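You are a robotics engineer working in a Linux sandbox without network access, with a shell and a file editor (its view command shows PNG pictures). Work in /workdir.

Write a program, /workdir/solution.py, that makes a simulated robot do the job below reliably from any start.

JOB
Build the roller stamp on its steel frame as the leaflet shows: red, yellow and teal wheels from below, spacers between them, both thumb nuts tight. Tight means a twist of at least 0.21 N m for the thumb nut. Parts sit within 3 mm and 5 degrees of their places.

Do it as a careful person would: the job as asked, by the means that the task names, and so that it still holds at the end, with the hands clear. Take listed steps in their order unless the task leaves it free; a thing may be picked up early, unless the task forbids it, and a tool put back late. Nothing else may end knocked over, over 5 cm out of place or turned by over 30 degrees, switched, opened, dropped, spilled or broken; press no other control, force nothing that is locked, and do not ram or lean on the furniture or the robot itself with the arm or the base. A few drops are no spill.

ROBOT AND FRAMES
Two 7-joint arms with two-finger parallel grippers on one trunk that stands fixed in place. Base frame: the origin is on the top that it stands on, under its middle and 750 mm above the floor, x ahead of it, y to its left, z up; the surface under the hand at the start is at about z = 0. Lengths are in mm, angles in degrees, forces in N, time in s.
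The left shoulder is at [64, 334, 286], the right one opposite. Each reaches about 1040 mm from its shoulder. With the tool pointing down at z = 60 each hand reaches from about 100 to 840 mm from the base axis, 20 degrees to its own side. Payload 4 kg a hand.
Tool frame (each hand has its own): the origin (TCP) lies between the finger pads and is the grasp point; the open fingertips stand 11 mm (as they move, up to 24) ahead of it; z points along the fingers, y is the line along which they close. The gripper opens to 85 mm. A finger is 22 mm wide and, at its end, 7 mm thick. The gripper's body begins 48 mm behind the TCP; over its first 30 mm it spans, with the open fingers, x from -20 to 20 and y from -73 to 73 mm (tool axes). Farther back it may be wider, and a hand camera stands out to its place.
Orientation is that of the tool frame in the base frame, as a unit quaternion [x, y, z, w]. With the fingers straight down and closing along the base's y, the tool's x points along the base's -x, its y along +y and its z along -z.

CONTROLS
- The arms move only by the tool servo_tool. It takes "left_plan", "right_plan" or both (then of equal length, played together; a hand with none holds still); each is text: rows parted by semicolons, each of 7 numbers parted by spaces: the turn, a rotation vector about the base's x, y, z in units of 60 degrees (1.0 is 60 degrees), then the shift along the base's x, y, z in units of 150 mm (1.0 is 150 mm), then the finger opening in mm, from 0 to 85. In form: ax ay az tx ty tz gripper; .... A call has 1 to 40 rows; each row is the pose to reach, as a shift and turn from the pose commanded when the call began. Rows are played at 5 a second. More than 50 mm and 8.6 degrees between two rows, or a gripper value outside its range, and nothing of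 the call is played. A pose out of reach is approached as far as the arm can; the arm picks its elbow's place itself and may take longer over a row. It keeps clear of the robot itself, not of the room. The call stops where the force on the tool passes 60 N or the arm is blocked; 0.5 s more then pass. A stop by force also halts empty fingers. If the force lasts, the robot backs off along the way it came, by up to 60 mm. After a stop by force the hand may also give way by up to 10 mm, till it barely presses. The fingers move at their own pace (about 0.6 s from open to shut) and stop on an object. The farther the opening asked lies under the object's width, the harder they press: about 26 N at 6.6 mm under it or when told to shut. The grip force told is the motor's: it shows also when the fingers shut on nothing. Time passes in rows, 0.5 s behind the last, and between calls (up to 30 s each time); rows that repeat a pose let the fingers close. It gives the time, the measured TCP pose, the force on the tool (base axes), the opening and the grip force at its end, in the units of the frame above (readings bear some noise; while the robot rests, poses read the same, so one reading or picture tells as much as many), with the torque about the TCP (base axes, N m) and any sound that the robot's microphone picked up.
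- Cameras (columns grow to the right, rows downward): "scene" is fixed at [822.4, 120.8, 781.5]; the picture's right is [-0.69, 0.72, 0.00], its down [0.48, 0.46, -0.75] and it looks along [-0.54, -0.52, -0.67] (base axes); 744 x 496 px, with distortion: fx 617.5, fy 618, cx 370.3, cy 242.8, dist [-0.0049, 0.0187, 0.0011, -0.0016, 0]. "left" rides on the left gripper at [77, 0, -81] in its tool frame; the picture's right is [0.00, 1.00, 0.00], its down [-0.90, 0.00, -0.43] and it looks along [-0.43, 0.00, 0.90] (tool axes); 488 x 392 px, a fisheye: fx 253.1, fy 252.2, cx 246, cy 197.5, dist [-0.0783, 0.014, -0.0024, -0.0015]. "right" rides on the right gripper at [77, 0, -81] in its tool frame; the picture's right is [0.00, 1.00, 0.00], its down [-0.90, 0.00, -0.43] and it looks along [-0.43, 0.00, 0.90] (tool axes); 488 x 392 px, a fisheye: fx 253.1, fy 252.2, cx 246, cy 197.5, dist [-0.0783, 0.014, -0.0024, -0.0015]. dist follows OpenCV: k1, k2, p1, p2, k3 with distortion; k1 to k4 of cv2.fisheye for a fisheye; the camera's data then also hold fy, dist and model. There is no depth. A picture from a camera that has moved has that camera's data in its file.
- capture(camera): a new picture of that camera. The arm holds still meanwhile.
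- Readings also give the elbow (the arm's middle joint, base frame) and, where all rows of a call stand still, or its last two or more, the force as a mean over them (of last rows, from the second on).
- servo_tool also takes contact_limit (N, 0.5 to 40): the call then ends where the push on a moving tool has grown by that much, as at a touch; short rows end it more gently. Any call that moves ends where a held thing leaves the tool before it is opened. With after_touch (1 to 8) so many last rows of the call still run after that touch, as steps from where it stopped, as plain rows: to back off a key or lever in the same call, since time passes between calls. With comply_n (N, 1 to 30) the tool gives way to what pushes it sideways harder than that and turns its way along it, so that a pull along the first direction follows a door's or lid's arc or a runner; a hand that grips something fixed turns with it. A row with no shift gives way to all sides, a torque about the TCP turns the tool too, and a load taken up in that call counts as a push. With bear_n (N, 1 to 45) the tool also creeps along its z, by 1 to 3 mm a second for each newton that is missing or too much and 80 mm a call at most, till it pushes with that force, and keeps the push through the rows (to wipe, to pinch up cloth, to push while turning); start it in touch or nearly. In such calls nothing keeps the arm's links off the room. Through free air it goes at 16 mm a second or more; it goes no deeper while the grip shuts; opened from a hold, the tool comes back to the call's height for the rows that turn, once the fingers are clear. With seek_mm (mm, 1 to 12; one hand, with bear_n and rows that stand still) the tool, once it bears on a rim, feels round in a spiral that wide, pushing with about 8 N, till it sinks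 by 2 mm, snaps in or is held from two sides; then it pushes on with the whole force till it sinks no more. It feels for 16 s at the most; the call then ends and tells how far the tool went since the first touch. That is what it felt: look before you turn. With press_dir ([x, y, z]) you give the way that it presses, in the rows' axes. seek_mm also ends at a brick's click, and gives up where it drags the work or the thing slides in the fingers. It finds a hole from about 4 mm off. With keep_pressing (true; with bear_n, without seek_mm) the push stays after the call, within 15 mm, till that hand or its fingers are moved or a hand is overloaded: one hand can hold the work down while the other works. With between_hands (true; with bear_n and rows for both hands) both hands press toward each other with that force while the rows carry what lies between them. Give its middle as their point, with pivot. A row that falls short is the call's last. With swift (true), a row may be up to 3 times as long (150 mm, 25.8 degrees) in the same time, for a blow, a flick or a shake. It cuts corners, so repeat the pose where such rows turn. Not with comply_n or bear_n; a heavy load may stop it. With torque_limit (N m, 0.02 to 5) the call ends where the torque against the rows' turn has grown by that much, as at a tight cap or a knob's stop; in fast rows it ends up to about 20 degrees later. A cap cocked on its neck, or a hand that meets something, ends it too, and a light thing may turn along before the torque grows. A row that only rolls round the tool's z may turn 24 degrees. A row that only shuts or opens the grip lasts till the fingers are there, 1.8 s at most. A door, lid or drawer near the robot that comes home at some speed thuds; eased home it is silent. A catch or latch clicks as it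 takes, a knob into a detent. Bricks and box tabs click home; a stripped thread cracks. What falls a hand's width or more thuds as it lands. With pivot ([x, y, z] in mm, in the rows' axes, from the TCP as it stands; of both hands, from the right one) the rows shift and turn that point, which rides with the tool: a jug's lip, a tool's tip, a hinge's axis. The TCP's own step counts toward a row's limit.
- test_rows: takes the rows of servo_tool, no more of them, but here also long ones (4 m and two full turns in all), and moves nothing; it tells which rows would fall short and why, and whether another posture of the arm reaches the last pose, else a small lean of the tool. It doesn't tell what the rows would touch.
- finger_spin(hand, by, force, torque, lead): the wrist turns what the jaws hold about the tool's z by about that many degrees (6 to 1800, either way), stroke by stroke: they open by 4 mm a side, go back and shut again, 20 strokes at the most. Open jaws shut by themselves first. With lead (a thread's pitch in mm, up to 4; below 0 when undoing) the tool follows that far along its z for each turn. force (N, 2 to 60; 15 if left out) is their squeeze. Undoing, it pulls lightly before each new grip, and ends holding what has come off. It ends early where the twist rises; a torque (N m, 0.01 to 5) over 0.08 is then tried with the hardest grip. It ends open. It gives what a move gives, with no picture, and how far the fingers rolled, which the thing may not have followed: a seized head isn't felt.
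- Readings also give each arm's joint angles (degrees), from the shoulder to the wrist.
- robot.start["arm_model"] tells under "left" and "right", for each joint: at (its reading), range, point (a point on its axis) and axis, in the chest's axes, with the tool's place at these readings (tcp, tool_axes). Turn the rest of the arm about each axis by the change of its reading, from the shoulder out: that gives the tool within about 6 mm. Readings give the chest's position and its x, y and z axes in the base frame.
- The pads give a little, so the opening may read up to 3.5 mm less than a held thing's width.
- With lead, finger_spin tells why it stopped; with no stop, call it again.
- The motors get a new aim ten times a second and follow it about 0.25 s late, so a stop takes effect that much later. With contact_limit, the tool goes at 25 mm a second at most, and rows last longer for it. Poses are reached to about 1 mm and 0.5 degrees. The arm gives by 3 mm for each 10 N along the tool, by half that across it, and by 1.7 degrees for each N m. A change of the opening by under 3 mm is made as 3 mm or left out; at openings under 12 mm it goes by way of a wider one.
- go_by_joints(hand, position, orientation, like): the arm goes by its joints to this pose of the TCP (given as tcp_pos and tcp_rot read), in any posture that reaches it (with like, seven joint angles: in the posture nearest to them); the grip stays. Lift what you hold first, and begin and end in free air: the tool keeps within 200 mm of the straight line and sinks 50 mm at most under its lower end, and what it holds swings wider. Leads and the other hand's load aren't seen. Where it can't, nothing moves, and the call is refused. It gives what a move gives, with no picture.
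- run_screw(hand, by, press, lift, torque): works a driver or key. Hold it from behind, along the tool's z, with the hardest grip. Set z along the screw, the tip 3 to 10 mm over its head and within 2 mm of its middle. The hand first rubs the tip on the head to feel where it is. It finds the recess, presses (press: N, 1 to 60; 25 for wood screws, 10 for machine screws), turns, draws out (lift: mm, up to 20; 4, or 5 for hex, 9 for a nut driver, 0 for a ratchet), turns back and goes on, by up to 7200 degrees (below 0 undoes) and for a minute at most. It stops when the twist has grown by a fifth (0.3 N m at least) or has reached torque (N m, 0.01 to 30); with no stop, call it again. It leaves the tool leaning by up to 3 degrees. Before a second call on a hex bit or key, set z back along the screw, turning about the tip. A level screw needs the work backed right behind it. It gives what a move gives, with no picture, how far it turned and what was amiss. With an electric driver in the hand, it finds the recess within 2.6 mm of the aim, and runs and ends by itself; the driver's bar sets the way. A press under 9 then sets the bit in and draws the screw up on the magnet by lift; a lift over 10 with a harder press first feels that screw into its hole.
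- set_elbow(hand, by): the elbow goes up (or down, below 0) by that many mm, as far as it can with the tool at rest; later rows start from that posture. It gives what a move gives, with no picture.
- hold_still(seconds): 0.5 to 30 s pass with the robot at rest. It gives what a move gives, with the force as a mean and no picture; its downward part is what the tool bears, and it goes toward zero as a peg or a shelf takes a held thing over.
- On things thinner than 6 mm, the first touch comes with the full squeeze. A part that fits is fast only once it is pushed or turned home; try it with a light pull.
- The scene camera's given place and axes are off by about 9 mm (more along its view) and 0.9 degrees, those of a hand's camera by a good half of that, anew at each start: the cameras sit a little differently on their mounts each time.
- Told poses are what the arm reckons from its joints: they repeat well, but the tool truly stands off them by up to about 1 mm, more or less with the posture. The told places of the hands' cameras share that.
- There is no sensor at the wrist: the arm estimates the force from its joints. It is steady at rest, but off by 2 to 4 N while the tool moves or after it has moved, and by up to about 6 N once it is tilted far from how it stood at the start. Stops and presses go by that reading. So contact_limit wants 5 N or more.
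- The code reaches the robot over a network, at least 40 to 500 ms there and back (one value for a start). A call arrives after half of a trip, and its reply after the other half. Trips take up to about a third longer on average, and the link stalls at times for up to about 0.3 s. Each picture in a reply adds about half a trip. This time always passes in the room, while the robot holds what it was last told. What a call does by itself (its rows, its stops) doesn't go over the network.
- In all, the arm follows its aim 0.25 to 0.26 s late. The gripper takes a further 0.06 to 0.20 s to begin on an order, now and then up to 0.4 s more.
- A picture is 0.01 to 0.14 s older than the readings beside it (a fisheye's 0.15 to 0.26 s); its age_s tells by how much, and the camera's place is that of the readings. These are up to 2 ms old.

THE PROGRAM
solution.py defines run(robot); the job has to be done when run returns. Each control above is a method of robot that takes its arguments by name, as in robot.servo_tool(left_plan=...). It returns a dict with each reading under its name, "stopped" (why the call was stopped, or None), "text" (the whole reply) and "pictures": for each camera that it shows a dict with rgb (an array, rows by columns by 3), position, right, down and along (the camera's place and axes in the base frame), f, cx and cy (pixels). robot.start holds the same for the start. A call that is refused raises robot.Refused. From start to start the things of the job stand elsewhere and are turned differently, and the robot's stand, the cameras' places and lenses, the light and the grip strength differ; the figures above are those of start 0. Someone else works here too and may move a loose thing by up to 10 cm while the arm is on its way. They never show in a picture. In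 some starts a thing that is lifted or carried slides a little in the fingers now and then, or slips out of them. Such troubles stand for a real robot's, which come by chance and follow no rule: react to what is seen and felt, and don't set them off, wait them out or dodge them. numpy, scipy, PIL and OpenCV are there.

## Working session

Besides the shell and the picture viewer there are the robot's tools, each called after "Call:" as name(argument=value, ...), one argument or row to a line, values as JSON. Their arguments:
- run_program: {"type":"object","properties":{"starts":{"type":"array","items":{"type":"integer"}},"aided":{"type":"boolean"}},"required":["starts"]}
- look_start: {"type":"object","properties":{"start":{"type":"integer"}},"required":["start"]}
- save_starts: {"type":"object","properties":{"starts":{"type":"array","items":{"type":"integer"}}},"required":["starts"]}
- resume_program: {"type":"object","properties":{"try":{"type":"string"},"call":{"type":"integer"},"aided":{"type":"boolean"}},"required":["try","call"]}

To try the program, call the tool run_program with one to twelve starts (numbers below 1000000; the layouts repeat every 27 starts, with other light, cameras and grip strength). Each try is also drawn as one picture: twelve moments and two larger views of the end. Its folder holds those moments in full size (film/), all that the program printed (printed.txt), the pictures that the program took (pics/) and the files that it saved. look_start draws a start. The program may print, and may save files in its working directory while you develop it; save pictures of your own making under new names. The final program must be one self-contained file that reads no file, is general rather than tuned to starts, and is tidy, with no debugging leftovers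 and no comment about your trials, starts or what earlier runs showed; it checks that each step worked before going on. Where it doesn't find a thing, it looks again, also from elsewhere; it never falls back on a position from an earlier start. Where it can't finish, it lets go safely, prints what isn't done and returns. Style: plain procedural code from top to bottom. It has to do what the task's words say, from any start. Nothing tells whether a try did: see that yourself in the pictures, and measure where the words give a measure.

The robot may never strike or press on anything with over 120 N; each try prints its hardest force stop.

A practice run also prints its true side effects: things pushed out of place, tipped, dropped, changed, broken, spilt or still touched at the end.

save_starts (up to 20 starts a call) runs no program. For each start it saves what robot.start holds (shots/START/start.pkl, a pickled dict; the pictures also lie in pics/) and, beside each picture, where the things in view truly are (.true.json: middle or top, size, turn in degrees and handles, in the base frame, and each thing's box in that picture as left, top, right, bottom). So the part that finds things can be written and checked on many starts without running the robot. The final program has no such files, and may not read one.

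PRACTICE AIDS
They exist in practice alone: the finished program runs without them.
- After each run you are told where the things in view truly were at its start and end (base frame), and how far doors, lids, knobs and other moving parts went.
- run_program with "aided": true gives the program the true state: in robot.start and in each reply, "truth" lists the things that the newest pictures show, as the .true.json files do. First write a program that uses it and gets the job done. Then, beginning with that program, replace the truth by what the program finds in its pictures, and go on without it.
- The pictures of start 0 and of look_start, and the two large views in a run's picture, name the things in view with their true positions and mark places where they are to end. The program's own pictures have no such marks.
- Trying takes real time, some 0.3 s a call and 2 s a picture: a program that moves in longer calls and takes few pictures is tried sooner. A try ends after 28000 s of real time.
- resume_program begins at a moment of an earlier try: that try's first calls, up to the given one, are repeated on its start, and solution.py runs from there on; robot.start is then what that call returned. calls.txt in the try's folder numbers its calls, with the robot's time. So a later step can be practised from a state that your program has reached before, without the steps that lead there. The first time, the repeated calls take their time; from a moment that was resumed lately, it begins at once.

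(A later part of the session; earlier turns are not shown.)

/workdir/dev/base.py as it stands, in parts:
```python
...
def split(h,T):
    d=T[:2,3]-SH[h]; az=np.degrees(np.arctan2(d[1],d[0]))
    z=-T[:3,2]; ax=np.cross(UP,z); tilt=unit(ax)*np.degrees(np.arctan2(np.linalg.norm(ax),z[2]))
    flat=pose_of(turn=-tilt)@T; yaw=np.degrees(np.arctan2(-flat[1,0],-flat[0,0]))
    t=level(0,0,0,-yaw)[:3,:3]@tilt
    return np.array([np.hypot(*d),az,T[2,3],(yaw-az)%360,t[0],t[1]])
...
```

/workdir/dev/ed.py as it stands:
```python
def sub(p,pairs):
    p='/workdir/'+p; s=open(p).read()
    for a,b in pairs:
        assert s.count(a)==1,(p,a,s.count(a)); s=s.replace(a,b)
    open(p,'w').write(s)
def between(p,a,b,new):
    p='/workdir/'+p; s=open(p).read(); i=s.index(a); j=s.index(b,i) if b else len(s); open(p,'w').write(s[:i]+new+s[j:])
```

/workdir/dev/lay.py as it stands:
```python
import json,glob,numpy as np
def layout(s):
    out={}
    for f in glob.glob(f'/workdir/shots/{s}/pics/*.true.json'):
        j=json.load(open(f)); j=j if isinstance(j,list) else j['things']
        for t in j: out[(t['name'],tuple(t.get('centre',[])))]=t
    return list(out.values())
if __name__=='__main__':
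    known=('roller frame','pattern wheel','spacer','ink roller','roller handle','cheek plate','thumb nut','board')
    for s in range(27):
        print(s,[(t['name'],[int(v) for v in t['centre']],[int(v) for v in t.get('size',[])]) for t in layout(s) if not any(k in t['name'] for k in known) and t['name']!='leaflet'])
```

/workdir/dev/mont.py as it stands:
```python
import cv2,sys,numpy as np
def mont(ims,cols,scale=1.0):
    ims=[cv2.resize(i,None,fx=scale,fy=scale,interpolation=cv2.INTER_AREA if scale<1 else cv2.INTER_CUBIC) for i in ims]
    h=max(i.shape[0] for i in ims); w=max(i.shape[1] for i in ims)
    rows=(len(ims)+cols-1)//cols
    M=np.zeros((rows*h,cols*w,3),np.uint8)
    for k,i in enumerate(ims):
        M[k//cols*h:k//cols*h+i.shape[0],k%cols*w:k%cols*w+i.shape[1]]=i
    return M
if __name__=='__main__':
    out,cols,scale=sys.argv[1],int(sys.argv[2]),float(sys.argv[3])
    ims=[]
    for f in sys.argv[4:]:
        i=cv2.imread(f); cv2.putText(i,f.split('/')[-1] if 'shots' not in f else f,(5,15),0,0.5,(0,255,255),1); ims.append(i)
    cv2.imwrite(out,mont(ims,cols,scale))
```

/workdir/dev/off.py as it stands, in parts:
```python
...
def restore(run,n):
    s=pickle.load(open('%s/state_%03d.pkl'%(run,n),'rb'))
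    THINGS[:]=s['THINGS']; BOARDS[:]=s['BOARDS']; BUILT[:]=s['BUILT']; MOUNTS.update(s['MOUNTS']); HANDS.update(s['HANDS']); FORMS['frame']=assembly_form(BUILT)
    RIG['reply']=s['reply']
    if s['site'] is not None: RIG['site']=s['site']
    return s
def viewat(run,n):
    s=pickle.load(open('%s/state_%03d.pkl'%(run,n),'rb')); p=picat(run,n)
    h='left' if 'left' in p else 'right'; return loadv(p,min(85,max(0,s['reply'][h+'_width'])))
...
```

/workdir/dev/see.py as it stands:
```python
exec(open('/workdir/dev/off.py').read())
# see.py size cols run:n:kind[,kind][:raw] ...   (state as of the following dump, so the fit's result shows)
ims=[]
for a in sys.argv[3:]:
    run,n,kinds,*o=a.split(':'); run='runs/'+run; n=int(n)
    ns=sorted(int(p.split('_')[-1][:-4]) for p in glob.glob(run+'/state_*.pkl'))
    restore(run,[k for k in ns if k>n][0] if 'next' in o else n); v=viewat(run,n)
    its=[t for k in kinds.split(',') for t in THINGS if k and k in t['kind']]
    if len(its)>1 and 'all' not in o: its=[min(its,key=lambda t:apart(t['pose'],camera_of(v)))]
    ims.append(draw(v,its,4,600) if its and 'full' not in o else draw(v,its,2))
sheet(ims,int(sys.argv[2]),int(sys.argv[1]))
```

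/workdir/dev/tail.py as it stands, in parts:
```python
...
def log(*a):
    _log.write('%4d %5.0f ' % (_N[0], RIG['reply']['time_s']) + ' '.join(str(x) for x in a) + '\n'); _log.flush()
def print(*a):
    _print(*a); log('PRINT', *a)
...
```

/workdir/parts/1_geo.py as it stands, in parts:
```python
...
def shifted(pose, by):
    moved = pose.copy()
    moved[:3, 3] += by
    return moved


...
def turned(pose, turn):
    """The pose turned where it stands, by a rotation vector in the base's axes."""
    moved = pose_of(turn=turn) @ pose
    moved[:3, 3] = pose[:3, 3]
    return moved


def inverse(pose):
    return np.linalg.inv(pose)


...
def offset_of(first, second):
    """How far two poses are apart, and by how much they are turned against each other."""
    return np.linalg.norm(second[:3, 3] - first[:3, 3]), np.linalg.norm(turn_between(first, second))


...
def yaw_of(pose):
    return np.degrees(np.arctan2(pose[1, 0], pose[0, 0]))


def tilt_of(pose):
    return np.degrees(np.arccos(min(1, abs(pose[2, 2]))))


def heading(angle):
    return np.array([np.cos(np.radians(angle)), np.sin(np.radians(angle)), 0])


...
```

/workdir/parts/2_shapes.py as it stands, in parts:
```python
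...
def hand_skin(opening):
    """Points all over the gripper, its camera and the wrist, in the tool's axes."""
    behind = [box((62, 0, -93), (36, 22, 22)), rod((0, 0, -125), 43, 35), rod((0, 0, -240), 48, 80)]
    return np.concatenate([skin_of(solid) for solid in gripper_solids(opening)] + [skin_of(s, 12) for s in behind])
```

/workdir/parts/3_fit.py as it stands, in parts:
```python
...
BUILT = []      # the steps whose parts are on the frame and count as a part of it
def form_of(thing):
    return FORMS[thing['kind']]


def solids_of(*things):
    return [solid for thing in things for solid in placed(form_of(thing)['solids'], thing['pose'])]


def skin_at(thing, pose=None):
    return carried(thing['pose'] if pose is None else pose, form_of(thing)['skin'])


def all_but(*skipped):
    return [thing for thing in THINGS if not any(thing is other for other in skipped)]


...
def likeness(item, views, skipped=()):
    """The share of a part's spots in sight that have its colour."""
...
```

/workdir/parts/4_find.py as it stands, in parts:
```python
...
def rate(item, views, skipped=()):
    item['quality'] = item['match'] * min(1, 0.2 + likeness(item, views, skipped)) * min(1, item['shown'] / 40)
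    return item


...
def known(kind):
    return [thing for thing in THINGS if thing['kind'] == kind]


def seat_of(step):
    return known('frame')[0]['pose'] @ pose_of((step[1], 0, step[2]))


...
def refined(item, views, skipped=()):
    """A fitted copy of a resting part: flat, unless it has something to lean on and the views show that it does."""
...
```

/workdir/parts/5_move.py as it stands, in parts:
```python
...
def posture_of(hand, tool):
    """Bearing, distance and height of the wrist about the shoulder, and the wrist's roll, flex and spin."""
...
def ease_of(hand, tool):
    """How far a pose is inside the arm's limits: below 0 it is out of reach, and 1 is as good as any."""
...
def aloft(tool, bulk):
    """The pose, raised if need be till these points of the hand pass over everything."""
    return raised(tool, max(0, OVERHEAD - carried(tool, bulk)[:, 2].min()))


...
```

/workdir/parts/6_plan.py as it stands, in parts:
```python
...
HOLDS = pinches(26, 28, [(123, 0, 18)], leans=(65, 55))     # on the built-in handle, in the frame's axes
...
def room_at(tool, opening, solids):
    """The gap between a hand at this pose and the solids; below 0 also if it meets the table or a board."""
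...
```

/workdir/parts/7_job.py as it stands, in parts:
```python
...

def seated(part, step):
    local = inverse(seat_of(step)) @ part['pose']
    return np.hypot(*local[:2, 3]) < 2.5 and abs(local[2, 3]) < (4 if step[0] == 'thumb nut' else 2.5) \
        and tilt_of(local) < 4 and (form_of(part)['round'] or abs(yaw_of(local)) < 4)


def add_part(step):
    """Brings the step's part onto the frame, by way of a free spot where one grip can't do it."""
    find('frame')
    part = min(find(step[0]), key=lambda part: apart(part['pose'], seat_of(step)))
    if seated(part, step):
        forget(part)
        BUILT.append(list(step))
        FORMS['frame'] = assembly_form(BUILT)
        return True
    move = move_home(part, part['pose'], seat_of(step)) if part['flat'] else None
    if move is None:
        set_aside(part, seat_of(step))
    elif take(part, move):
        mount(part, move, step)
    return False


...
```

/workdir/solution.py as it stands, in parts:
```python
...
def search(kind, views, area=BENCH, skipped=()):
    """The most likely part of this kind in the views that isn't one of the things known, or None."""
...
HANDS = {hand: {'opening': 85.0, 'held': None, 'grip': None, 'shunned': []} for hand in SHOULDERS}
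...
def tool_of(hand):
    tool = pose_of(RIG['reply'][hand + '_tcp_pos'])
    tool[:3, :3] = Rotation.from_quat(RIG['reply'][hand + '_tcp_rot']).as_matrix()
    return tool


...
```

```bash
cd /workdir && cat > dev/t9.py <<'EOF'
exec(open('/workdir/dev/off.py').read())
rng=np.random.default_rng(0)
for run in sys.argv[1:]:
    run='runs/'+run; caps=[int(l.split()[0]) for l in open(run+'/calls.txt') if l.split()[-1]=='capture']
    L=open(run+'/log.txt').read().split('\n')
    for l in L:
        if ' follow ' in l and (' 1 frame' in l or ' 2 frame' in l):
            n=int(l.split()[0]); k=int(l.split()[4]); cs=[c for c in caps if c<=n][-k:]
            restore(run,cs[-1]); views=[viewat(run,c) for c in cs]; fr=known('frame')[0]
            if len(BUILT)<4: continue
            good=refined(fr,views); bad=[]
            for i in range(10):
                t=dict(fr,pose=turned(shifted(good['pose'],rng.uniform(5,35)*heading(rng.uniform(0,360))),(0,0,rng.normal()*8)))
                t=refined(t,views,(fr,)); d=offset_of(t['pose'],good['pose'])
                if d[0]>1.5 or d[1]>1.5: bad.append((round(t['quality'],2),round(t['match'],2),round(d[0]),round(d[1])))
            print(n,k,len(BUILT),'q %.2f m %.2f n %d'%(good['quality'],good['match'],good['shown']),[tuple(map(float,b)) for b in sorted(bad)[::-1][:2]])
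EOF
python3 dev/t9.py 021_start9 021_start3
```

```text
232 2 4 q 0.53 m 0.53 n 723 [(0.17, 0.23, 5.0, 0.0), (0.16, 0.21, 21.0, 0.0)]
248 1 4 q 0.60 m 0.60 n 344 [(0.18, 0.21, 7.0, 1.0), (0.13, 0.13, 31.0, 9.0)]
258 2 5 q 0.52 m 0.52 n 987 [(0.25, 0.25, 5.0, 4.0), (0.15, 0.15, 10.0, 2.0)]
278 1 5 q 0.58 m 0.58 n 581 [(0.31, 0.31, 3.0, 4.0), (0.2, 0.2, 10.0, 10.0)]
288 2 6 q 0.60 m 0.60 n 1072 [(0.24, 0.26, 5.0, 0.0), (0.14, 0.15, 7.0, 1.0)]
303 1 6 q 0.55 m 0.55 n 613 [(0.21, 0.27, 5.0, 2.0), (0.1, 0.16, 12.0, 7.0)]
310 2 6 q 0.66 m 0.66 n 816 [(0.11, 0.15, 11.0, 6.0), (0.11, 0.14, 11.0, 10.0)]
358 1 6 q 0.71 m 0.71 n 303 [(0.29, 0.29, 4.0, 16.0), (0.27, 0.29, 7.0, 2.0)]
368 2 6 q 0.49 m 0.49 n 474 [(0.13, 0.22, 20.0, 7.0), (0.11, 0.24, 26.0, 6.0)]
405 1 7 q 0.57 m 0.57 n 157 [(0.42, 0.42, 5.0, 5.0), (0.11, 0.19, 15.0, 9.0)]
415 2 7 q 0.40 m 0.40 n 188 [(0.16, 0.16, 14.0, 3.0), (0.15, 0.15, 14.0, 5.0)]
181 2 4 q 0.62 m 0.62 n 1278 [(0.21, 0.23, 8.0, 2.0), (0.17, 0.2, 17.0, 0.0)]
197 1 4 q 0.64 m 0.64 n 484 [(0.2, 0.21, 7.0, 3.0), (0.12, 0.18, 9.0, 6.0)]
207 2 5 q 0.56 m 0.56 n 898 [(0.27, 0.27, 7.0, 0.0), (0.17, 0.17, 16.0, 5.0)]
228 1 5 q 0.67 m 0.67 n 581 [(0.23, 0.23, 8.0, 5.0), (0.22, 0.25, 8.0, 6.0)]
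236 2 6 q 0.59 m 0.59 n 1075 [(0.31, 0.32, 5.0, 0.0), (0.21, 0.23, 9.0, 10.0)]
251 1 6 q 0.66 m 0.66 n 620 [(0.38, 0.38, 4.0, 4.0), (0.31, 0.4, 13.0, 14.0)]
259 2 7 q 0.63 m 0.63 n 1039 [(0.1, 0.13, 12.0, 6.0), (0.09, 0.14, 24.0, 5.0)]
280 1 7 q 0.68 m 0.68 n 183 [(0.21, 0.23, 6.0, 12.0), (0.18, 0.2, 13.0, 4.0)]
312 1 7 q 0.63 m 0.63 n 281 [(0.27, 0.28, 6.0, 0.0), (0.21, 0.24, 12.0, 4.0)]
349 1 7 q 0.62 m 0.62 n 277 [(0.25, 0.25, 8.0, 22.0), (0.21, 0.21, 6.0, 3.0)]
360 2 7 q 0.67 m 0.67 n 176 [(0.45, 0.56, 5.0, 5.0), (0.24, 0.24, 5.0, 1.0)]
```

```bash
cd /workdir && python3 - <<'EOF'
exec(open('/workdir/dev/ed.py').read())
sub('parts/4_find.py',[("    item['quality'] = item['match'] * min(1, 0.2 + likeness(item, views, skipped)) * min(1, item['shown'] / 40)\n",
"    evidence = np.interp(item['shown'], (0, 40, 300), (0, 1, 1.2))\n    item['quality'] = item['match'] * evidence * min(1, 0.2 + likeness(item, views, skipped))\n")])
between('parts/7_job.py','def seated(','def add_part(','''def seated(part, step):
    local = inverse(seat_of(step)) @ part['pose']
    return np.hypot(*local[:2, 3]) < 2.5 and -6 < local[2, 3] < 3 and tilt_of(local) < 4 \\
        and (form_of(part)['round'] or abs(yaw_of(local)) < 4)


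''')
EOF
dev/mk
```

```text
(no output)
```

Call:
run_program(
  starts=[1,4,5,10],
  aided=true,
)

```text
start 1: the program ran to its end; ended at 811 s after 438 calls; force stops 0; side effects: none; picture: runs/022_start1/film.png
truly, at the start (base frame, mm): roller frame middle [207.0, -381.0, 39.0], turned 96.0 degrees; red pattern wheel middle [222.0, -547.0, 14.0], turned -8.0 degrees; yellow pattern wheel middle [108.0, -639.0, 14.0], turned 47.0 degrees; teal pattern wheel middle [194.0, -659.0, 14.0], turned -3.0 degrees; spacer middle [260.0, -704.0, 13.0], turned -42.0 degrees; spacer middle [290.0, -635.0, 13.0], turned -103.0 degrees; ink roller middle [305.0, -569.0, 35.0], turned -103.0 degrees; roller handle middle [187.0, -134.0, 35.0], turned -97.0 degrees; cheek plate middle [121.0, -86.0, 20.0], turned 87.0 degrees; thumb nut middle [289.0, -119.0, 15.0], turned -105.0 degrees; thumb nut middle [290.0, -54.0, 15.0], turned -93.0 degrees; leaflet middle [-87.0, -656.0, 133.0], turned 85.0 degrees; blue pattern wheel middle [130.0, -542.0, 14.0], turned -3.0 degrees; wheel board middle [205.0, -610.0, 4.0], turned 77.0 degrees; handle board middle [201.0, -90.0, 9.0], turned 87.0 degrees
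truly, at the end (base frame, mm): roller frame middle [323.0, -342.0, 39.0], turned 87.0 degrees; red pattern wheel middle [320.0, -396.0, 11.0], turned 62.0 degrees; yellow pattern wheel middle [320.0, -396.0, 32.0], turned 13.0 degrees; teal pattern wheel middle [319.0, -396.0, 53.0], turned 55.0 degrees; ink roller middle [322.0, -355.0, 32.0], turned 20.0 degrees; roller handle middle [327.0, -261.0, 32.0], turned 87.0 degrees; cheek plate middle [322.0, -342.0, 62.0], turned 87.0 degrees; thumb nut middle [326.0, -284.0, 80.0], turned -116.0 degrees; thumb nut middle [320.0, -396.0, 80.0], turned 5.0 degrees; ink dauber middle [367.0, 430.0, 26.0], turned -90.0 degrees; square printing block middle [300.0, 425.0, 23.0], turned -86.0 degrees; wheel board middle [205.0, -610.0, 4.0], turned 77.0 degrees; violet fabric ink bottle middle [230.0, 428.0, 31.0], turned 80.0 degrees; blue pattern wheel middle [130.0, -542.0, 14.0], turned -3.0 degrees; round printing block middle [160.0, 430.0, 23.0], turned -90.0 degrees; napkin middle [159.0, 188.0, 20.0], its own corners [[187.0, 268.0, 0.0], [286.0, 162.0, 0.0], [122.0, 57.0, 0.0], [19.0, 144.0, 0.0]], 36% lying open
Trying again: the left hand has no room to hold the handle
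Trying again: the left hand has no room to hold the handle
Trying again: the left hand has no room to hold the handle
Trying again: the left hand has no room to hold the handle
Trying again: the left hand has no room to hold the handle
Trying again: the left hand has no room to hold the handle
Trying again: the left hand has no room to hold the handle
Trying again: the left hand has no room to hold the handle
Trying again: the left hand has no room to hold the handle
Trying again: the left hand has no room to hold the handle
Trying again: the left hand has no room to hold the handle
Trying again: the left hand has no room to hold the handle
Trying again: the left hand has no room to hold the handle
Trying again: the left hand has no room to hold the handle
Giving up, as it keeps going wrong. Not done: tighten the thumb nuts

start 4: the program ran to its end; ended at 99 s after 54 calls; force stops 0; side effects: roller frame is still touched; picture: runs/022_start4/film.png
truly, at the start (base frame, mm): roller frame middle [160.0, -346.0, 39.0], turned 87.0 degrees; red pattern wheel middle [229.0, -588.0, 14.0], turned 1.0 degrees; yellow pattern wheel middle [164.0, -690.0, 14.0], turned 123.0 degrees; teal pattern wheel middle [257.0, -684.0, 14.0], turned 26.0 degrees; spacer middle [338.0, -661.0, 13.0], turned 75.0 degrees; spacer middle [329.0, -618.0, 13.0], turned -74.0 degrees; ink roller middle [317.0, -563.0, 35.0], turned 141.0 degrees; roller handle middle [260.0, -118.0, 35.0], turned 74.0 degrees; cheek plate middle [179.0, -94.0, 20.0], turned 74.0 degrees; thumb nut middle [329.0, -179.0, 15.0], turned -106.0 degrees; thumb nut middle [351.0, -102.0, 15.0], turned -106.0 degrees; wheel board middle [243.0, -636.0, 4.0], turned 106.0 degrees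; handle board middle [255.0, -116.0, 9.0], turned 74.0 degrees; blue pattern wheel middle [144.0, -613.0, 14.0], turned 26.0 degrees
truly, at the end (base frame, mm): roller frame middle [161.0, -338.0, 61.0], turned 84.0 degrees; red pattern wheel middle [229.0, -588.0, 14.0], turned 1.0 degrees; yellow pattern wheel middle [164.0, -690.0, 14.0], turned 123.0 degrees; teal pattern wheel middle [257.0, -684.0, 14.0], turned 26.0 degrees; spacer middle [338.0, -661.0, 13.0], turned 75.0 degrees; spacer middle [329.0, -618.0, 13.0], turned -74.0 degrees; ink roller middle [317.0, -563.0, 35.0], turned 141.0 degrees; roller handle middle [260.0, -118.0, 35.0], turned 74.0 degrees; cheek plate middle [179.0, -94.0, 20.0], turned 74.0 degrees; thumb nut middle [329.0, -179.0, 15.0], turned -106.0 degrees; thumb nut middle [351.0, -102.0, 15.0], turned -106.0 degrees; handle board middle [255.0, -116.0, 9.0], turned 74.0 degrees; wheel board middle [243.0, -636.0, 4.0], turned 106.0 degrees; blue pattern wheel middle [144.0, -613.0, 14.0], turned 26.0 degrees; leaflet middle [-179.0, -135.0, 133.0], turned 90.0 degrees
Trying again: the left arm fell short of its aim
Trying again: the left arm fell short of its aim
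Trying again: the left arm fell short of its aim
Trying again: the left arm fell short of its aim
Trying again: the left arm fell short of its aim
Trying again: the left arm fell short of its aim
Trying again: the left arm fell short of its aim
Trying again: the left arm fell short of its aim
Trying again: the left arm fell short of its aim
Trying again: the left arm fell short of its aim
Trying again: the left arm fell short of its aim
Trying again: the left arm fell short of its aim
Trying again: the left arm fell short of its aim
Giving up, as it keeps going wrong. Not done: stand the frame in reach of both hands, put on the red wheel, put on the spacer, put on the yellow wheel, put on the spacer, put on the teal wheel, put on the ink roller, put on the handle, put on the cheek plate, put on the thumb nut, put on the thumb nut, tighten the thumb nuts
The hands could not be taken away: the left arm fell short of its aim

start 5: the program ran to its end; ended at 856 s after 519 calls; force stops 0; side effects: none; picture: runs/022_start5/film.png
truly, at the start (base frame, mm): roller frame middle [180.0, -341.0, 39.0], turned 59.0 degrees; red pattern wheel middle [258.0, -515.0, 14.0], turned 157.0 degrees; yellow pattern wheel middle [156.0, -602.0, 14.0], turned 57.0 degrees; teal pattern wheel middle [244.0, -606.0, 14.0], turned 7.0 degrees; spacer middle [331.0, -629.0, 13.0], turned -93.0 degrees; spacer middle [347.0, -573.0, 13.0], turned -157.0 degrees; ink roller middle [342.0, -524.0, 35.0], turned 170.0 degrees; roller handle middle [337.0, -209.0, 27.0], turned -1.0 degrees; cheek plate middle [185.0, -77.0, 20.0], turned 92.0 degrees; thumb nut middle [354.0, -112.0, 15.0], turned -88.0 degrees; thumb nut middle [362.0, -25.0, 15.0], turned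 -84.0 degrees; leaflet middle [-70.0, -671.0, 133.0], turned 83.0 degrees; wheel board middle [246.0, -556.0, 4.0], turned 87.0 degrees; blue pattern wheel middle [161.0, -502.0, 14.0], turned 7.0 degrees; handle board middle [265.0, -75.0, 9.0], turned 92.0 degrees
truly, at the end (base frame, mm): roller frame middle [325.0, -345.0, 39.0], turned 91.0 degrees; red pattern wheel middle [326.0, -399.0, 11.0], turned -114.0 degrees; yellow pattern wheel middle [326.0, -399.0, 32.0], turned -17.0 degrees; teal pattern wheel middle [326.0, -398.0, 53.0], turned 127.0 degrees; spacer middle [326.0, -399.0, 42.0], turned 54.0 degrees; spacer middle [326.0, -399.0, 21.0], turned 38.0 degrees; ink roller middle [326.0, -359.0, 32.0], turned -23.0 degrees; roller handle middle [324.0, -264.0, 32.0], turned 91.0 degrees; cheek plate middle [325.0, -345.0, 62.0], turned 91.0 degrees; thumb nut middle [325.0, -287.0, 80.0], turned -104.0 degrees; thumb nut middle [326.0, -399.0, 80.0], turned 38.0 degrees; wheel board middle [246.0, -556.0, 4.0], turned 87.0 degrees; blue pattern wheel middle [161.0, -502.0, 14.0], turned 7.0 degrees; green fabric ink bottle middle [92.0, 425.0, 31.0], turned 80.0 degrees; napkin middle [159.0, 188.0, 20.0], its own corners [[187.0, 268.0, 0.0], [286.0, 162.0, 0.0], [122.0, 57.0, 0.0], [19.0, 144.0, 0.0]], 36% lying open; leaflet middle [-70.0, -671.0, 133.0], turned 83.0 degrees
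Trying again: the thumb nut is not where it was
Trying again: the left hand has no room to hold the handle
Trying again: the left hand has no room to hold the handle
Trying again: the left hand has no room to hold the handle
Trying again: the left hand has no room to hold the handle
Trying again: the left hand has no room to hold the handle
Trying again: the left hand has no room to hold the handle
Trying again: the left hand has no room to hold the handle
Trying again: the left hand has no room to hold the handle
Trying again: the left hand has no room to hold the handle
Trying again: the left hand has no room to hold the handle
Trying again: the left hand has no room to hold the handle
Trying again: the left hand has no room to hold the handle
Trying again: the left hand has no room to hold the handle
Trying again: the left hand has no room to hold the handle
Giving up, as it keeps going wrong. Not done: tighten the thumb nuts

start 10: the program ran to its end; ended at 798 s after 492 calls; force stops 0; side effects: none; picture: runs/022_start10/film.png
truly, at the start (base frame, mm): roller frame middle [216.0, -358.0, 39.0], turned 79.0 degrees; red pattern wheel middle [292.0, -513.0, 14.0], turned -48.0 degrees; yellow pattern wheel middle [190.0, -620.0, 14.0], turned 62.0 degrees; teal pattern wheel middle [278.0, -617.0, 14.0], turned 12.0 degrees; spacer middle [366.0, -631.0, 13.0], turned -88.0 degrees; spacer middle [364.0, -569.0, 13.0], turned -88.0 degrees; ink roller middle [361.0, -501.0, 35.0], turned -88.0 degrees; roller handle middle [235.0, -174.0, 35.0], turned 91.0 degrees; cheek plate middle [174.0, -120.0, 20.0], turned 90.0 degrees; thumb nut middle [361.0, -172.0, 15.0], turned -115.0 degrees; thumb nut middle [349.0, -95.0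, 15.0], turned -162.0 degrees; leaflet middle [-66.0, -680.0, 133.0], turned 108.0 degrees; wheel board middle [276.0, -567.0, 4.0], turned 92.0 degrees; blue pattern wheel middle [186.0, -520.0, 14.0], turned 12.0 degrees; handle board middle [254.0, -121.0, 9.0], turned 90.0 degrees
truly, at the end (base frame, mm): roller frame middle [326.0, -363.0, 39.0], turned 90.0 degrees; red pattern wheel middle [326.0, -416.0, 11.0], turned 30.0 degrees; yellow pattern wheel middle [325.0, -416.0, 32.0], turned 151.0 degrees; teal pattern wheel middle [325.0, -416.0, 53.0], turned 86.0 degrees; ink roller middle [326.0, -377.0, 32.0], turned 68.0 degrees; roller handle middle [326.0, -282.0, 32.0], turned 90.0 degrees; cheek plate middle [325.0, -363.0, 62.0], turned 90.0 degrees; thumb nut middle [326.0, -305.0, 80.0], turned -53.0 degrees; thumb nut middle [325.0, -417.0, 80.0], turned -147.0 degrees; ink dauber middle [367.0, 430.0, 26.0], turned -90.0 degrees; square printing block middle [300.0, 425.0, 23.0], turned -86.0 degrees; wheel board middle [276.0, -567.0, 4.0], turned 92.0 degrees; violet fabric ink bottle middle [230.0, 428.0, 31.0], turned 80.0 degrees; blue pattern wheel middle [186.0, -520.0, 14.0], turned 12.0 degrees; round printing block middle [160.0, 430.0, 23.0], turned -90.0 degrees; green fabric ink bottle middle [92.0, 425.0, 31.0], turned 80.0 degrees
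Trying again: the left hand has no room to hold the handle
Trying again: the left hand has no room to hold the handle
Trying again: the left hand has no room to hold the handle
Trying again: the left hand has no room to hold the handle
Trying again: the left hand has no room to hold the handle
Trying again: the left hand has no room to hold the handle
Trying again: the left hand has no room to hold the handle
Trying again: the left hand has no room to hold the handle
Trying again: the left hand has no room to hold the handle
Trying again: the left hand has no room to hold the handle
Trying again: the left hand has no room to hold the handle
Trying again: the left hand has no room to hold the handle
Trying again: the left hand has no room to hold the handle
Trying again: the left hand has no room to hold the handle
Giving up, as it keeps going wrong. Not done: tighten the thumb nuts
```

```bash
cd /workdir; tail -qn1 runs/022_start*/log.txt; grep -v "^ *[0-9]* *[0-9]* PRINT" runs/022_start4/log.txt | head -24 | cut -c1-330; for s in 1 5 10; do echo == $s; grep -E "TAKE|UNREACH|grip T|PRINT" runs/022_start$s/log.txt | grep -v "no room\|grip True \[0. 0. 0.\]" | sed 's/  */ /g' | cut -c1-150; done
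```

```text
 438   811 END real 510 cpu 72
 492   798 END real 541 cpu 74
  54    98 END real 102 cpu 23
 519   856 END real 576 cpu 83
   0     0 ==== WORK look_for (['red wheel', 'yellow wheel', 'teal whe
  22    43 SURVEY missing [] [0.66, 0.65] [[0.5, 1.6, 5.5, 0.1, -0.4, 0.2], [1.5, 5.0, 4.8, -0.3, 0.5, 0.2]]
  22    43    slow survey 19
  22    43    slow work_at 19
  22    43 ==== WORK prepare_site ()
  22    43 SITE [ 325. -371.    0.] 90
  22    43 TAKE frame left cost 2.22 grip 0.40 w 8 pick [-81. 627. 103.  -0.  64. 103.] place [-68. 695. 103.  -0.  79. 112.] at [ 325. -371.    0.]
  25    67   UNREACHABLE left [ 163. -289.   80.] [-81. 627. 103.  -0.  64. 103.]
  25    67   took False 25.7 
  25    67 SITE [ 325. -371.    0.] 90
  25    67 TAKE frame left cost 2.23 grip 0.40 w 8 pick [-81. 627. 103.  -0.  64.  43.] place [-68. 695. 103.  -0.  79.  52.] at [ 325. -371.    0.]
  31    75   follow True 1 frame [ 159.2 -347.3   -0. ] yaw 86.5 tilt 0.0 q 0.67 m 0.58 n 229  ERR [-0.8 -1.3 -0. ] dyaw -0.5 tilt 0/0
  34    79   follow True 1 frame [ 159.  -347.3    0. ] yaw 86.5 tilt 0.0 q 0.58 m 0.51 n 218  ERR [-1.  -1.3  0. ] dyaw -0.5 tilt 0/0
  41    86    . servo_tool left {} [163.0, -288.8, 119.6] F [-1.9, 0.5, -2.1] w 8.2 Q [102, 60, 56, 60, -47, 80, -112]  left hand out of reach, approached as far as the arm can: row 3 (row 3: the arm would meet the other arm; short by 19.0 mm and 0.0 degrees)
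  42    87    . servo_tool left {} [162.9, -288.8, 119.3] F [-2.3, 0.4, -2.2] w 8.2 Q [102, 60, 56, 60, -47, 80, -112]  left hand out of reach, approached as far as the arm can: row 1 (row 1: the arm would meet the other arm; short by 19.0 mm and 0.0 degrees)
  43    88    . servo_tool left {} [162.9, -288.8, 119.2] F [-2.3, 0.2, -2.6] w 8.2 Q [102, 60, 56, 60, -47, 80, -112]  left hand out of reach, approached as far as the arm can: row 1 (row 1: the arm would meet the other arm; short by 19.0 mm and 0.0 degrees)
  44    89    . servo_tool left {} [162.9, -288.8, 119.1] F [-2.3, -0.1, -3.0] w 8.2 Q [102, 60, 56, 60, -47, 80, -112]  left hand out of reach, approached as far as the arm can: row 1 (row 1: the arm would meet the other arm; short by 19.0 mm and 0.0 degrees)
  45    90    . servo_tool left {} [163.1, -288.8, 118.9] F [-2.3, 0.1, -2.5] w 8.2 Q [102, 60, 56, 60, -47, 80, -111]  left hand out of reach, approached as far as the arm can: row 1 (row 1: the arm would meet the other arm; short by 19.0 mm and 0.0 degrees)
  46    91    . servo_tool left {} [163.0, -288.8, 118.9] F [-2.3, 0.2, -2.4] w 8.2 Q [102, 60, 56, 60, -47, 80, -111]  left hand out of reach, approached as far as the arm can: row 1 (row 1: the arm would meet the other arm; short by 19.0 mm and 0.0 degrees)
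  47    92    . servo_tool left {} [163.0, -288.8, 118.9] F [-2.4, 0.1, -2.5] w 8.2 Q [102, 60, 56, 60, -47, 80, -111]  left hand out of reach, approached as far as the arm can: row 1 (row 1: the arm would meet the other arm; short by 19.0 mm and 0.0 degrees)
  48    92    . servo_tool left {} [163.0, -288.8, 119.0] F [-2.4, 0.1, -2.4] w 8.2 Q [102, 60, 56, 60, -47, 80, -112]  left hand out of reach, approached as far as the arm can: row 1 (row 1: the arm would meet the other arm; short by 19.0 mm and 0.0 degrees)
  49    93    . servo_tool left {} [162.9, -288.9, 119.0] F [-2.4, 0.2, -2.1] w 8.2 Q [102, 60, 56, 60, -47, 80, -112]  left hand out of reach, approached as far as the arm can: row 1 (row 1: the arm would meet the other arm; short by 19.0 mm and 0.0 degrees)
  50    94    . servo_tool left {} [162.9, -288.9, 119.0] F [-2.5, -0.1, -2.7] w 8.2 Q [102, 60, 56, 60, -47, 80, -112]  left hand out of reach, approached as far as the arm can: row 1 (row 1: the arm would meet the other arm; short by 19.0 mm and 0.0 degrees)
  51    95    . servo_tool left {} [162.9, -288.9, 119.0] F [-2.6, -0.3, -2.9] w 8.2 Q [102, 60, 56, 60, -47, 80, -112]  left hand out of reach, approached as far as the arm can: row 1 (row 1: the arm would meet the other arm; short by 19.0 mm and 0.0 degrees)
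== 1
 22 48 TAKE frame left cost 0.99 grip 0.40 w 8 pick [-78. 668. 103. -0. 72. 126.] place [-67. 670. 103. -0. 72. 143.] at [ 325. -343. 0.]
 43 100 grip True [-14.3 0. 4.5] [ -0. -10.8 0. ] ERR [-0.3 0. 0.8] dyaw 3.0 tilt 11/11
 50 112 TAKE red wheel right cost 1.32 grip 0.00 w 52 pick [-53. 271. 53. 0. 10. 142.] place [-15. 268. 50. 0. 9. 109.] at [ 320. -398. 11.]
 80 161 TAKE spacer right cost 0.15 grip 0.00 w 24 pick [-53. 381. 57. -0. 25. 262.] place [-15. 269. 66. -0. 13. 259.] at [ 320. -398. 21.]
 106 202 TAKE yellow wheel right cost 0.00 grip 0.00 w 52 pick [-81. 313. 53. 0. 16. 129.] place [-14. 269. 71. 0. 15. 229.] at [ 321. -397. 32.]
 135 244 TAKE spacer right cost 0.05 grip 0.00 w 24 pick [-62. 424. 57. -0. 30. 283.] place [-14. 269. 87. 0. 18. 139.] at [ 321. -397. 42.]
 166 292 TAKE teal wheel right cost 0.00 grip 0.00 w 52 pick [-68. 355. 53. 0. 21. 127.] place [-15. 269. 92. 0. 20. 124.] at [ 320. -398. 53.]
 195 333 TAKE ink roller right cost 0.00 grip 0.00 w 28 pick [-44. 341. 88. 0. 26. 166.] place [ -6. 264. 85. 0. 17. 88.] at [ 323. -357. 32.]
 221 375 TAKE handle right cost 0.11 grip 0.00 w 28 pick [ 60. 257. 89. -0. 18. 157.] place [ 9. 270. 86. -0. 18. 283.] at [ 326. -301. 32.]
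 249 419 TAKE cheek plate right cost 0.69 grip 0.00 w 48 pick [ 76. 251. 59. -0. 9. 169.] place [ -2. 263. 101. -0. 21. 91.] at [ 322. -341. 62.]
 279 468 TAKE thumb nut right cost 0.00 grip 0.00 w 29 pick [ 43. 311. 57. -0. 17. 298.] place [ 10. 269. 122. -0. 27. 283.] at [ 325. -284. 80.]
 307 509 TAKE thumb nut right cost 0.00 grip 0.00 w 29 pick [ 50. 359. 57. -0. 23. 290.] place [-14. 267. 122. 0. 27. 139.] at [ 319. -396. 80.]
 436 801 PRINT Giving up, as it keeps going wrong. Not done: tighten the thumb nuts
== 5
 22 43 TAKE handle left cost 0.08 grip 0.00 w 28 pick [-65. 594. 81. 0. 56. 116.] place [-60. 415. 89. 0. 34. 210.] at [270. -16. 35.]
 42 96 grip True [ 3. -0. -3.3] [-0. 1.5 -0. ] ERR [-0.8 -3.3 4. ] dyaw 0.4 tilt 1/1
 49 106 TAKE frame left cost 0.72 grip 0.40 w 8 pick [-76. 639. 103. -0. 66. 135.] place [-67. 670. 103. -0. 72. 113.] at [ 325. -343. 0.]
 72 136 TAKE red wheel right cost 1.23 grip 0.00 w 52 pick [-43. 272. 53. 0. 11. 122.] place [-15. 272. 50. 0. 10. 61.] at [ 324. -398. 11.]
 102 183 TAKE spacer right cost 0.10 grip 0.00 w 24 pick [-40. 376. 57. -0. 25. 230.] place [-14. 272. 66. 0. 14. 61.] at [ 324. -398. 21.]
 133 231 TAKE yellow wheel right cost 0.14 grip 0.00 w 52 pick [-70. 288. 53. 0. 13. 95.] place [-14. 273. 71. 0. 15. 226.] at [ 324. -398. 32.]
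 162 268 TAKE spacer right cost 0.05 grip 0.00 w 24 pick [-48. 403. 57. 0. 28. 252.] place [-14. 273. 87. 0. 19. 136.] at [ 324. -398. 42.]
 180 293 grip True [-0.6 0. -0. ] [ 0. -0. 0.] ERR [-1. 0.4 -1.6] dyaw 0.0 tilt 0/0
 203 322 TAKE teal wheel right cost 0.00 grip 0.00 w 52 pick [-56. 332. 53. 0. 19. 169.] place [-15. 273. 92. 0. 20. 91.] at [ 324. -398. 53.]
 232 360 TAKE ink roller right cost 0.00 grip 0.00 w 28 pick [-35. 343. 88. 0. 27. 220.] place [ -6. 266. 85. 0. 18. 84.] at [ 325. -358. 31.]
 261 403 TAKE handle right cost 0.00 grip 0.00 w 28 pick [ 55. 372. 89. -0. 30. 146.] place [ 8. 268. 86. -0. 18. 278.] at [ 325. -303. 32.]
 290 443 TAKE cheek plate right cost 0.10 grip 0.00 w 48 pick [ 64. 282. 59. -0. 13. 152.] place [ -3. 266. 101. 0. 22. 87.] at [ 325. -344. 62.]
 347 518 TAKE thumb nut right cost 0.00 grip 0.00 w 29 pick [ 36. 367. 57. -0. 24. 291.] place [ 9. 269. 122. -0. 27. 279.] at [ 325. -287. 80.]
 374 554 TAKE thumb nut right cost 0.00 grip 0.00 w 29 pick [ 45. 430. 57. -0. 31. 285.] place [-14. 273. 122. 0. 27. 91.] at [ 325. -398. 80.]
 379 560 PRINT Trying again: the thumb nut is not where it was
 387 578 TAKE thumb nut right cost 0.00 grip 0.00 w 29 pick [ 45. 429. 57. -0. 31. 270.] place [-14. 273. 122. 0. 27. 91.] at [ 325. -398. 80.]
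 517 848 PRINT Giving up, as it keeps going wrong. Not done: tighten the thumb nuts
== 10
 22 43 TAKE frame left cost 0.99 grip 0.60 w 8 pick [-75. 640. 83. -8. 51. 210.] place [-67. 677. 83. -7. 58. 206.] at [ 325. -364. 0.]
 37 84 grip True [7.2 0. 5. ] [0. 7.1 0. ] ERR [-0. 0. -0.8] dyaw -0.1 tilt 7/10
 44 94 TAKE red wheel right cost 0.71 grip 0.00 w 52 pick [-38. 296. 53. 0. 14. 112.] place [-18. 279. 50. 0. 11. 57.] at [ 325. -417. 11.]
 73 139 TAKE spacer right cost 0.05 grip 0.00 w 24 pick [-38. 387. 57. -0. 26. 262.] place [-18. 280. 66. 0. 15. 222.] at [ 326. -419. 21.]
 114 194 TAKE yellow wheel right cost 0.00 grip 0.00 w 52 pick [-66. 318. 53. 0. 17. 159.] place [-18. 279. 71. 0. 16. 118.] at [ 325. -416. 32.]
 139 226 TAKE spacer right cost 0.05 grip 0.00 w 24 pick [-44. 430. 57. -0. 31. 286.] place [-18. 279. 87. 0. 19. 117.] at [ 325. -417. 42.]
 187 291 TAKE teal wheel right cost 0.00 grip 0.00 w 52 pick [-53. 360. 53. -0. 22. 292.] place [-18. 279. 92. -0. 21. 252.] at [ 325. -417. 53.]
 215 330 TAKE ink roller right cost 0.00 grip 0.00 w 28 pick [-29. 347. 88. 0. 27. 226.] place [-10. 270. 85. 0. 18. 80.] at [ 326. -376. 31.]
 246 370 TAKE handle left cost 0.70 grip 0.00 w 28 pick [-72. 558. 89. 0. 52. 198.] place [-67. 692. 86. 0. 75. 203.] at [ 327. -320. 32.]
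 276 416 TAKE cheek plate left cost 0.96 grip 0.60 w 48 pick [-72. 383. 50. -24. 11. 221.] place [-66. 663. 93. -7. 56. 207.] at [ 327. -361. 62.]
 303 451 TAKE thumb nut right cost 0.00 grip 0.00 w 29 pick [ 28. 341. 57. -0. 20. 298.] place [ 6. 268. 122. 0. 27. 216.] at [ 327. -303. 80.]
 345 506 TAKE thumb nut right cost 0.00 grip 0.00 w 29 pick [ 39. 374. 57. -0. 24. 294.] place [-18. 280. 122. 0. 28. 222.] at [ 327. -416. 80.]
 490 791 PRINT Giving up, as it keeps going wrong. Not done: tighten the thumb nuts
```

```bash
cd /workdir && dev/lg 022_start5 175 200 140; dev/lg 022_start5 305 345 140;  dev/lg 022_start5 375 380; echo; dev/lg 022_start10 88 112 140; dev/lg 022_start10 152 184 140; dev/lg 022_start10 318 342 140; cat > dev/t7.py <<'EOF'
exec(open('/workdir/dev/off.py').read())
for run,n in (('022_start1',335),('022_start5',415),('022_start10',375)):
    ns=sorted(int(p.split('_')[-1][:-4]) for p in glob.glob('runs/'+run+'/state_*.pkl')); restore('runs/'+run,[k for k in ns if k>=n][0])
    fr=known('frame')[0]; print(len(BUILT))
    for g in HOLDS:
        tool=fr['pose']@g['pose']; bulk=np.concatenate([hand_skin(g['opening']), skin_at(fr, inverse(g['pose']))])
        print(tool[:3,3],posture_of('left',tool),ease_of('left',tool),ease_of('left',aloft(tool,bulk)),tool[2,2],room_at(tool,g['opening'],solids_of(*all_but(fr))),room_at(tool,g['opening'],solids_of(fr)))
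EOF
python3 dev/t7.py
```

```text
 177 287 took True 22.3 [0.2 -0.4 1.1]
 180 293 firm 0.56 m 0.36 / 0.76
 180 293 grip True [-0.6 0. -0. ] [0. -0. 0.] ERR [-1. 0.4 -1.6]
 180 293 follow True 1 frame [324.2 -344.2 -0. ] yaw 90.2 q 0.74 m 0.62 n 519 ERR [0.2 -0.2 -0. ] dyaw 0.2
 184 298 . right {'cl': 5} [325.2, -399.1, 102.7] F [0.1, -0.5, -0.2] w 22.3 touch 5
 188 302 . right {'cl': 5} [326.6, -398.7, 102.6] F [1.4, 0.5, 0.9] w 22.3 touch 5
 190 305 . right {'cl': 5} [326.0, -397.5, 102.7] F [0.0, 0.4, 0.1] w 22.3 touch 5
 194 310 . right {'cl': 5} [324.4, -397.2, 102.6] F [0.8, 0.3, 0.0] w 22.3 touch 5
 199 319 thread True [323.2 -397.9 42. ] seat [324.4 -398.2 42.5]
 306 469 took True 48.0 [-0.4 0.5 -0.2]
 308 472 firm 0.25 m 0.75 / 0.73
 308 472 grip True [0. 0. 0.] [0. 0. 0.] ERR [0. 0.6 0.4] dyaw -0.1
 308 472 follow True 1 frame [326.7 -345. -0. ] yaw 91.1 q 0.61 m 0.57 n 129 ERR [1.7 -1. -0. ] dyaw 1.1
 313 477 . right {'cl': 5} [326.4, -345.0, 95.6] F [0.8, 1.4, -0.4] w 48.0 touch 4
 317 482 . right {'cl': 5} [328.3, -344.9, 95.8] F [0.1, 0.5, -0.1] w 48.0 touch 5
 321 487 . right {'cl': 5} [327.2, -343.6, 95.3] F [-0.2, 0.6, -0.4] w 48.0 touch 5
 324 490 . right {'cl': 5} [325.5, -343.0, 95.6] F [0.3, 0.1, -0.3] w 48.0 touch 4
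 328 495 . right {'cl': 5} [324.3, -344.3, 95.5] F [0.3, 1.5, -0.9] w 48.0 touch 4
 330 498 . right {'cl': 5} [326.0, -345.9, 95.6] F [0.3, 1.0, -0.5] w 48.0 touch 4
 334 502 . right {'cl': 5} [327.3, -345.2, 95.4] F [0.1, 1.0, -0.6] w 48.0 touch 5
 334 504 thread False [327.8 -345.6 80.4] seat [326.7 -345. 62.5]
 337 507 firm 0.12 m 0.71 / 0.73
 337 507 grip True [0. 0. 0.] [0. 0. 0.] ERR [0.4 -0.3 -0. ]
 337 507 follow True 1 frame [325.5 -344.9 0. ] yaw 90.0 q 0.83 m 0.69 n 321 ERR [0.5 -0.9 0. ]
 343 514 . right {'cl': 12} [325.7, -344.9, 83.6] F [0.7, 1.4, -0.1] w 48.0 touch 2
 343 516 thread True [326.3 -345.3 68.6] seat [325.5 -344.9 62.5]
 379 560 follow False 1 thumb nut [363.2 -25.7 15. ] yaw 120.0 q 0.82 m 0.70 n 363 ERR [1.2 -0.7 0. ]
 379 560 PRINT Trying again: the thumb nut is not where it was
 379 560 AROUND [364. -26. 117.]

 90 164 took True 23.1 [-0.4 -0.1 -0.1]
 92 167 firm 0.66 m 0.67 / 0.74
 92 167 grip True [0. 0. 0.] [0. 0. 0.] ERR [-0.8 1.6 0. ]
 92 167 follow True 1 frame [325.7 -363.6 0. ] yaw 89.8 q 0.76 m 0.63 n 451 ERR [0.7 1.4 0. ] dyaw -0.2
 97 173 . right {'cl': 5} [325.7, -418.3, 102.2] F [-0.1, -0.3, 0.0] w 23.1 touch 5
 101 177 . right {'cl': 5} [327.5, -418.0, 102.7] F [0.2, 0.6, 0.6] w 23.1 touch 4
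 105 182 . right {'cl': 5} [326.6, -416.4, 102.6] F [0.8, -0.5, 0.4] w 23.1 touch 4
 110 191 thread True [324.2 -416. 23.6] seat [325.5 -417.6 21.5]
 158 252 took True 22.0 [0.8 0.4 0.6]
 161 261 firm 1.15 m 0.40 / 0.71
 161 261 grip True [0. 0. 0.] [0. 0. 0.] ERR [-0.4 -1.4 0.2]
 161 261 follow True 1 frame [325.8 -362.9 -0. ] yaw 89.8 q 0.72 m 0.60 n 531 ERR [0.8 0.1 -0. ] dyaw -0.2
 164 264 . right {'cl': 5} [324.4, -417.4, 103.5] F [0.2, 0.5, 0.5] w 22.0 touch 5
 168 269 . right {'cl': 5} [326.3, -417.6, 103.5] F [0.3, -0.6, 0.5] w 22.0 touch 4
 171 272 . right {'cl': 5} [325.6, -415.2, 103.4] F [0.0, 0.2, 1.2] w 22.0 touch 5
 175 277 . right {'cl': 5} [324.0, -416.0, 103.6] F [0.5, 0.1, 1.2] w 22.0 touch 4
 178 280 . right {'cl': 5} [322.6, -417.3, 103.6] F [0.8, -0.4, 1.4] w 22.0 touch 4
 183 288 thread True [324.7 -418.3 43.5] seat [325.6 -416.9 42.5]
 320 477 took True 27.6 [-0.8 -0.1 0. ]
 322 480 firm 0.75 m 0.47 / 0.52
 322 480 grip True [0. 0. 0.] [0. 0. 0.] ERR [-1.2 0.8 0.5] tilt 0/1
 322 480 follow True 1 frame [326.7 -361.7 0. ] yaw 90.0 q 0.73 m 0.61 n 373 ERR [0.7 0.3 0. ] dyaw -0.0
 325 484 . right {'cl': 5} [328.2, -304.1, 103.3] F [0.5, 0.5, 1.7] w 27.6 touch 4
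 329 488 . right {'cl': 5} [328.6, -303.6, 103.4] F [-0.2, 0.3, 0.1] w 27.6 touch 5
 333 493 . right {'cl': 5} [328.3, -303.4, 103.3] F [1.0, 0.1, -0.6] w 27.6 touch 4
 337 497 . right {'cl': 5} [326.8, -302.4, 103.2] F [-0.1, 0.8, 1.1] w 27.6 touch 4
 341 502 . right {'cl': 5} [325.7, -304.1, 98.3] F [0.1, 1.6, -0.6] w 27.6 touch 5
 341 504 thread True [325. -303.7 79.9] seat [326.7 -303.7 80. ]
10
[ 329.79 -200.4    37.94] [ -41.25  379.82 -117.3  -127.48   64.11  358.73] -1.3120286143562048 -1.1801197036551119 -0.42261826144765 60.0 14.30026287784223
[ 329.66 -202.74   40.54] [ -44.57  398.54  -67.99 -125.24   48.85  350.13] -1.256028315679887 -0.9774957769140403 -0.5735764360861784 60.0 14.30309169148147
10
[ 323.34 -203.49   37.94] [ -44.36  362.04 -117.3  -135.85   66.29    1.38] -1.5211601141527893 -1.4064759283204347 -0.4226182621404853 45.484143284747574 14.300262877842236
[ 323.38 -205.83   40.54] [ -47.44  383.42  -67.99 -134.42   49.65  353.57] -1.485545061174377 -1.2254106748387426 -0.5735764367123869 56.12559527126561 14.30309169148154
9
[ 326.01 -219.75   37.94] [ -45.44  378.   -117.3  -135.23   64.2   359.13] -1.5057502179036653 -1.3846926835700537 -0.42261826177801715 51.80949506243591 14.300262877842247
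[ 326.02 -222.09   40.54] [ -48.38  399.47  -67.99 -132.93   47.78  351.02] -1.4481520731407322 -1.1780699326684547 -0.5735764363847757 57.054305377890756 14.30309169148154
```

```bash
cd /workdir && grep -n "left" runs/019_start9/log.txt | tail -12 | cut -c1-250; grep -n "lean\|65" runs/019_start9/solution.py | tail -8 | cut -c1-200; cat > dev/bias.py <<'EOF'
exec(open('/workdir/dev/off.py').read())
import re
rows={}
for run in sorted(glob.glob('runs/'+sys.argv[1])):
    L=open(run+'/log.txt').read().split('\n')
    for i,l in enumerate(L[:-1]):
        if ' grip True' in l and 'ERR' in l and ' frame' in L[i+1] and 'follow True' in L[i+1] and 'ERR' in L[i+1]:
            n=int(l.split()[0]); s=restore(run,n); h=[h for h in HANDS if HANDS[h]['held'] is not None][0]
            e=[np.array(re.search(r'ERR \[([^]]*)\]',x).group(1).split(),float) for x in (l,L[i+1])]
            d=e[1]-e[0]; t=tool_of(h); rows.setdefault(HANDS[h]['held']['kind'].split()[-1],[]).append(np.r_[d[:2],(d*[1,1,0])@t[:3,:2],e[0][2]])
for k,v in rows.items(): v=np.array(v); print(k,len(v),'base',v[:,:2].mean(0),'tool',v[:,2:4].mean(0),'sd',v[:,2:4].std(0),'z',v[:,4].mean().round(2))
EOF
python3 dev/bias.py '02[12]_*'; python3 dev/see.py 400 4 022_start5:379:nut 022_start5:379:nut:full 022_start5:180:spacer 022_start5:308:frame:full
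```

```text
741:def down(place, yaw, lean=0.0):
742:    """A tool pose with the fingers down; leaning raises the camera and points the fingers to its side."""
743:    return level(*place, yaw) @ pose_of(turn=(0, 180 + lean, 0))
943:def pinches(width, room, places, yaws=(0,), leans=(0, 10, -10, 20, -20, 30, -30, 40, 55, -35, -45), turn=(0, 0, 0)):
947:        for yaw, lean in grid(yaws, leans):
948:            side = 1 if lean >= 0 else -1
949:            corner = level(*place, yaw) @ pose_of((side * 11 * (1 - abs(lean) / 80), 0, 0), (0, 180 + lean, 0))
951:                          'width': width, 'opening': width + room, 'cost': 0.4 * rank + max(lean / 25, -lean / 15)})
frame 5 base [-0.36  0.1 ] tool [-0.54  0.5 ] sd [0.81 0.67] z -0.18
wheel 15 base [0.45 0.09] tool [ 0.4  -0.37] sd [0.52 0.7 ] z -0.02
spacer 11 base [0.69 0.04] tool [ 0.59 -0.25] sd [0.83 0.73] z 0.07
roller 5 base [-0.28  0.76] tool [ 0.74 -0.32] sd [0.55 0.52] z 0.04
handle 6 base [ 0.05 -0.4 ] tool [ 0.39 -0.17] sd [0.36 0.64] z 0.05
plate 6 base [ 0.6  -0.23] tool [-0.47 -0.  ] sd [0.59 0.93] z 0.25
nut 6 base [ 0.17 -0.22] tool [ 0.39 -0.45] sd [0.95 0.45] z 0.0grep: runs/019_start9/log.txt: No such file or directory
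```

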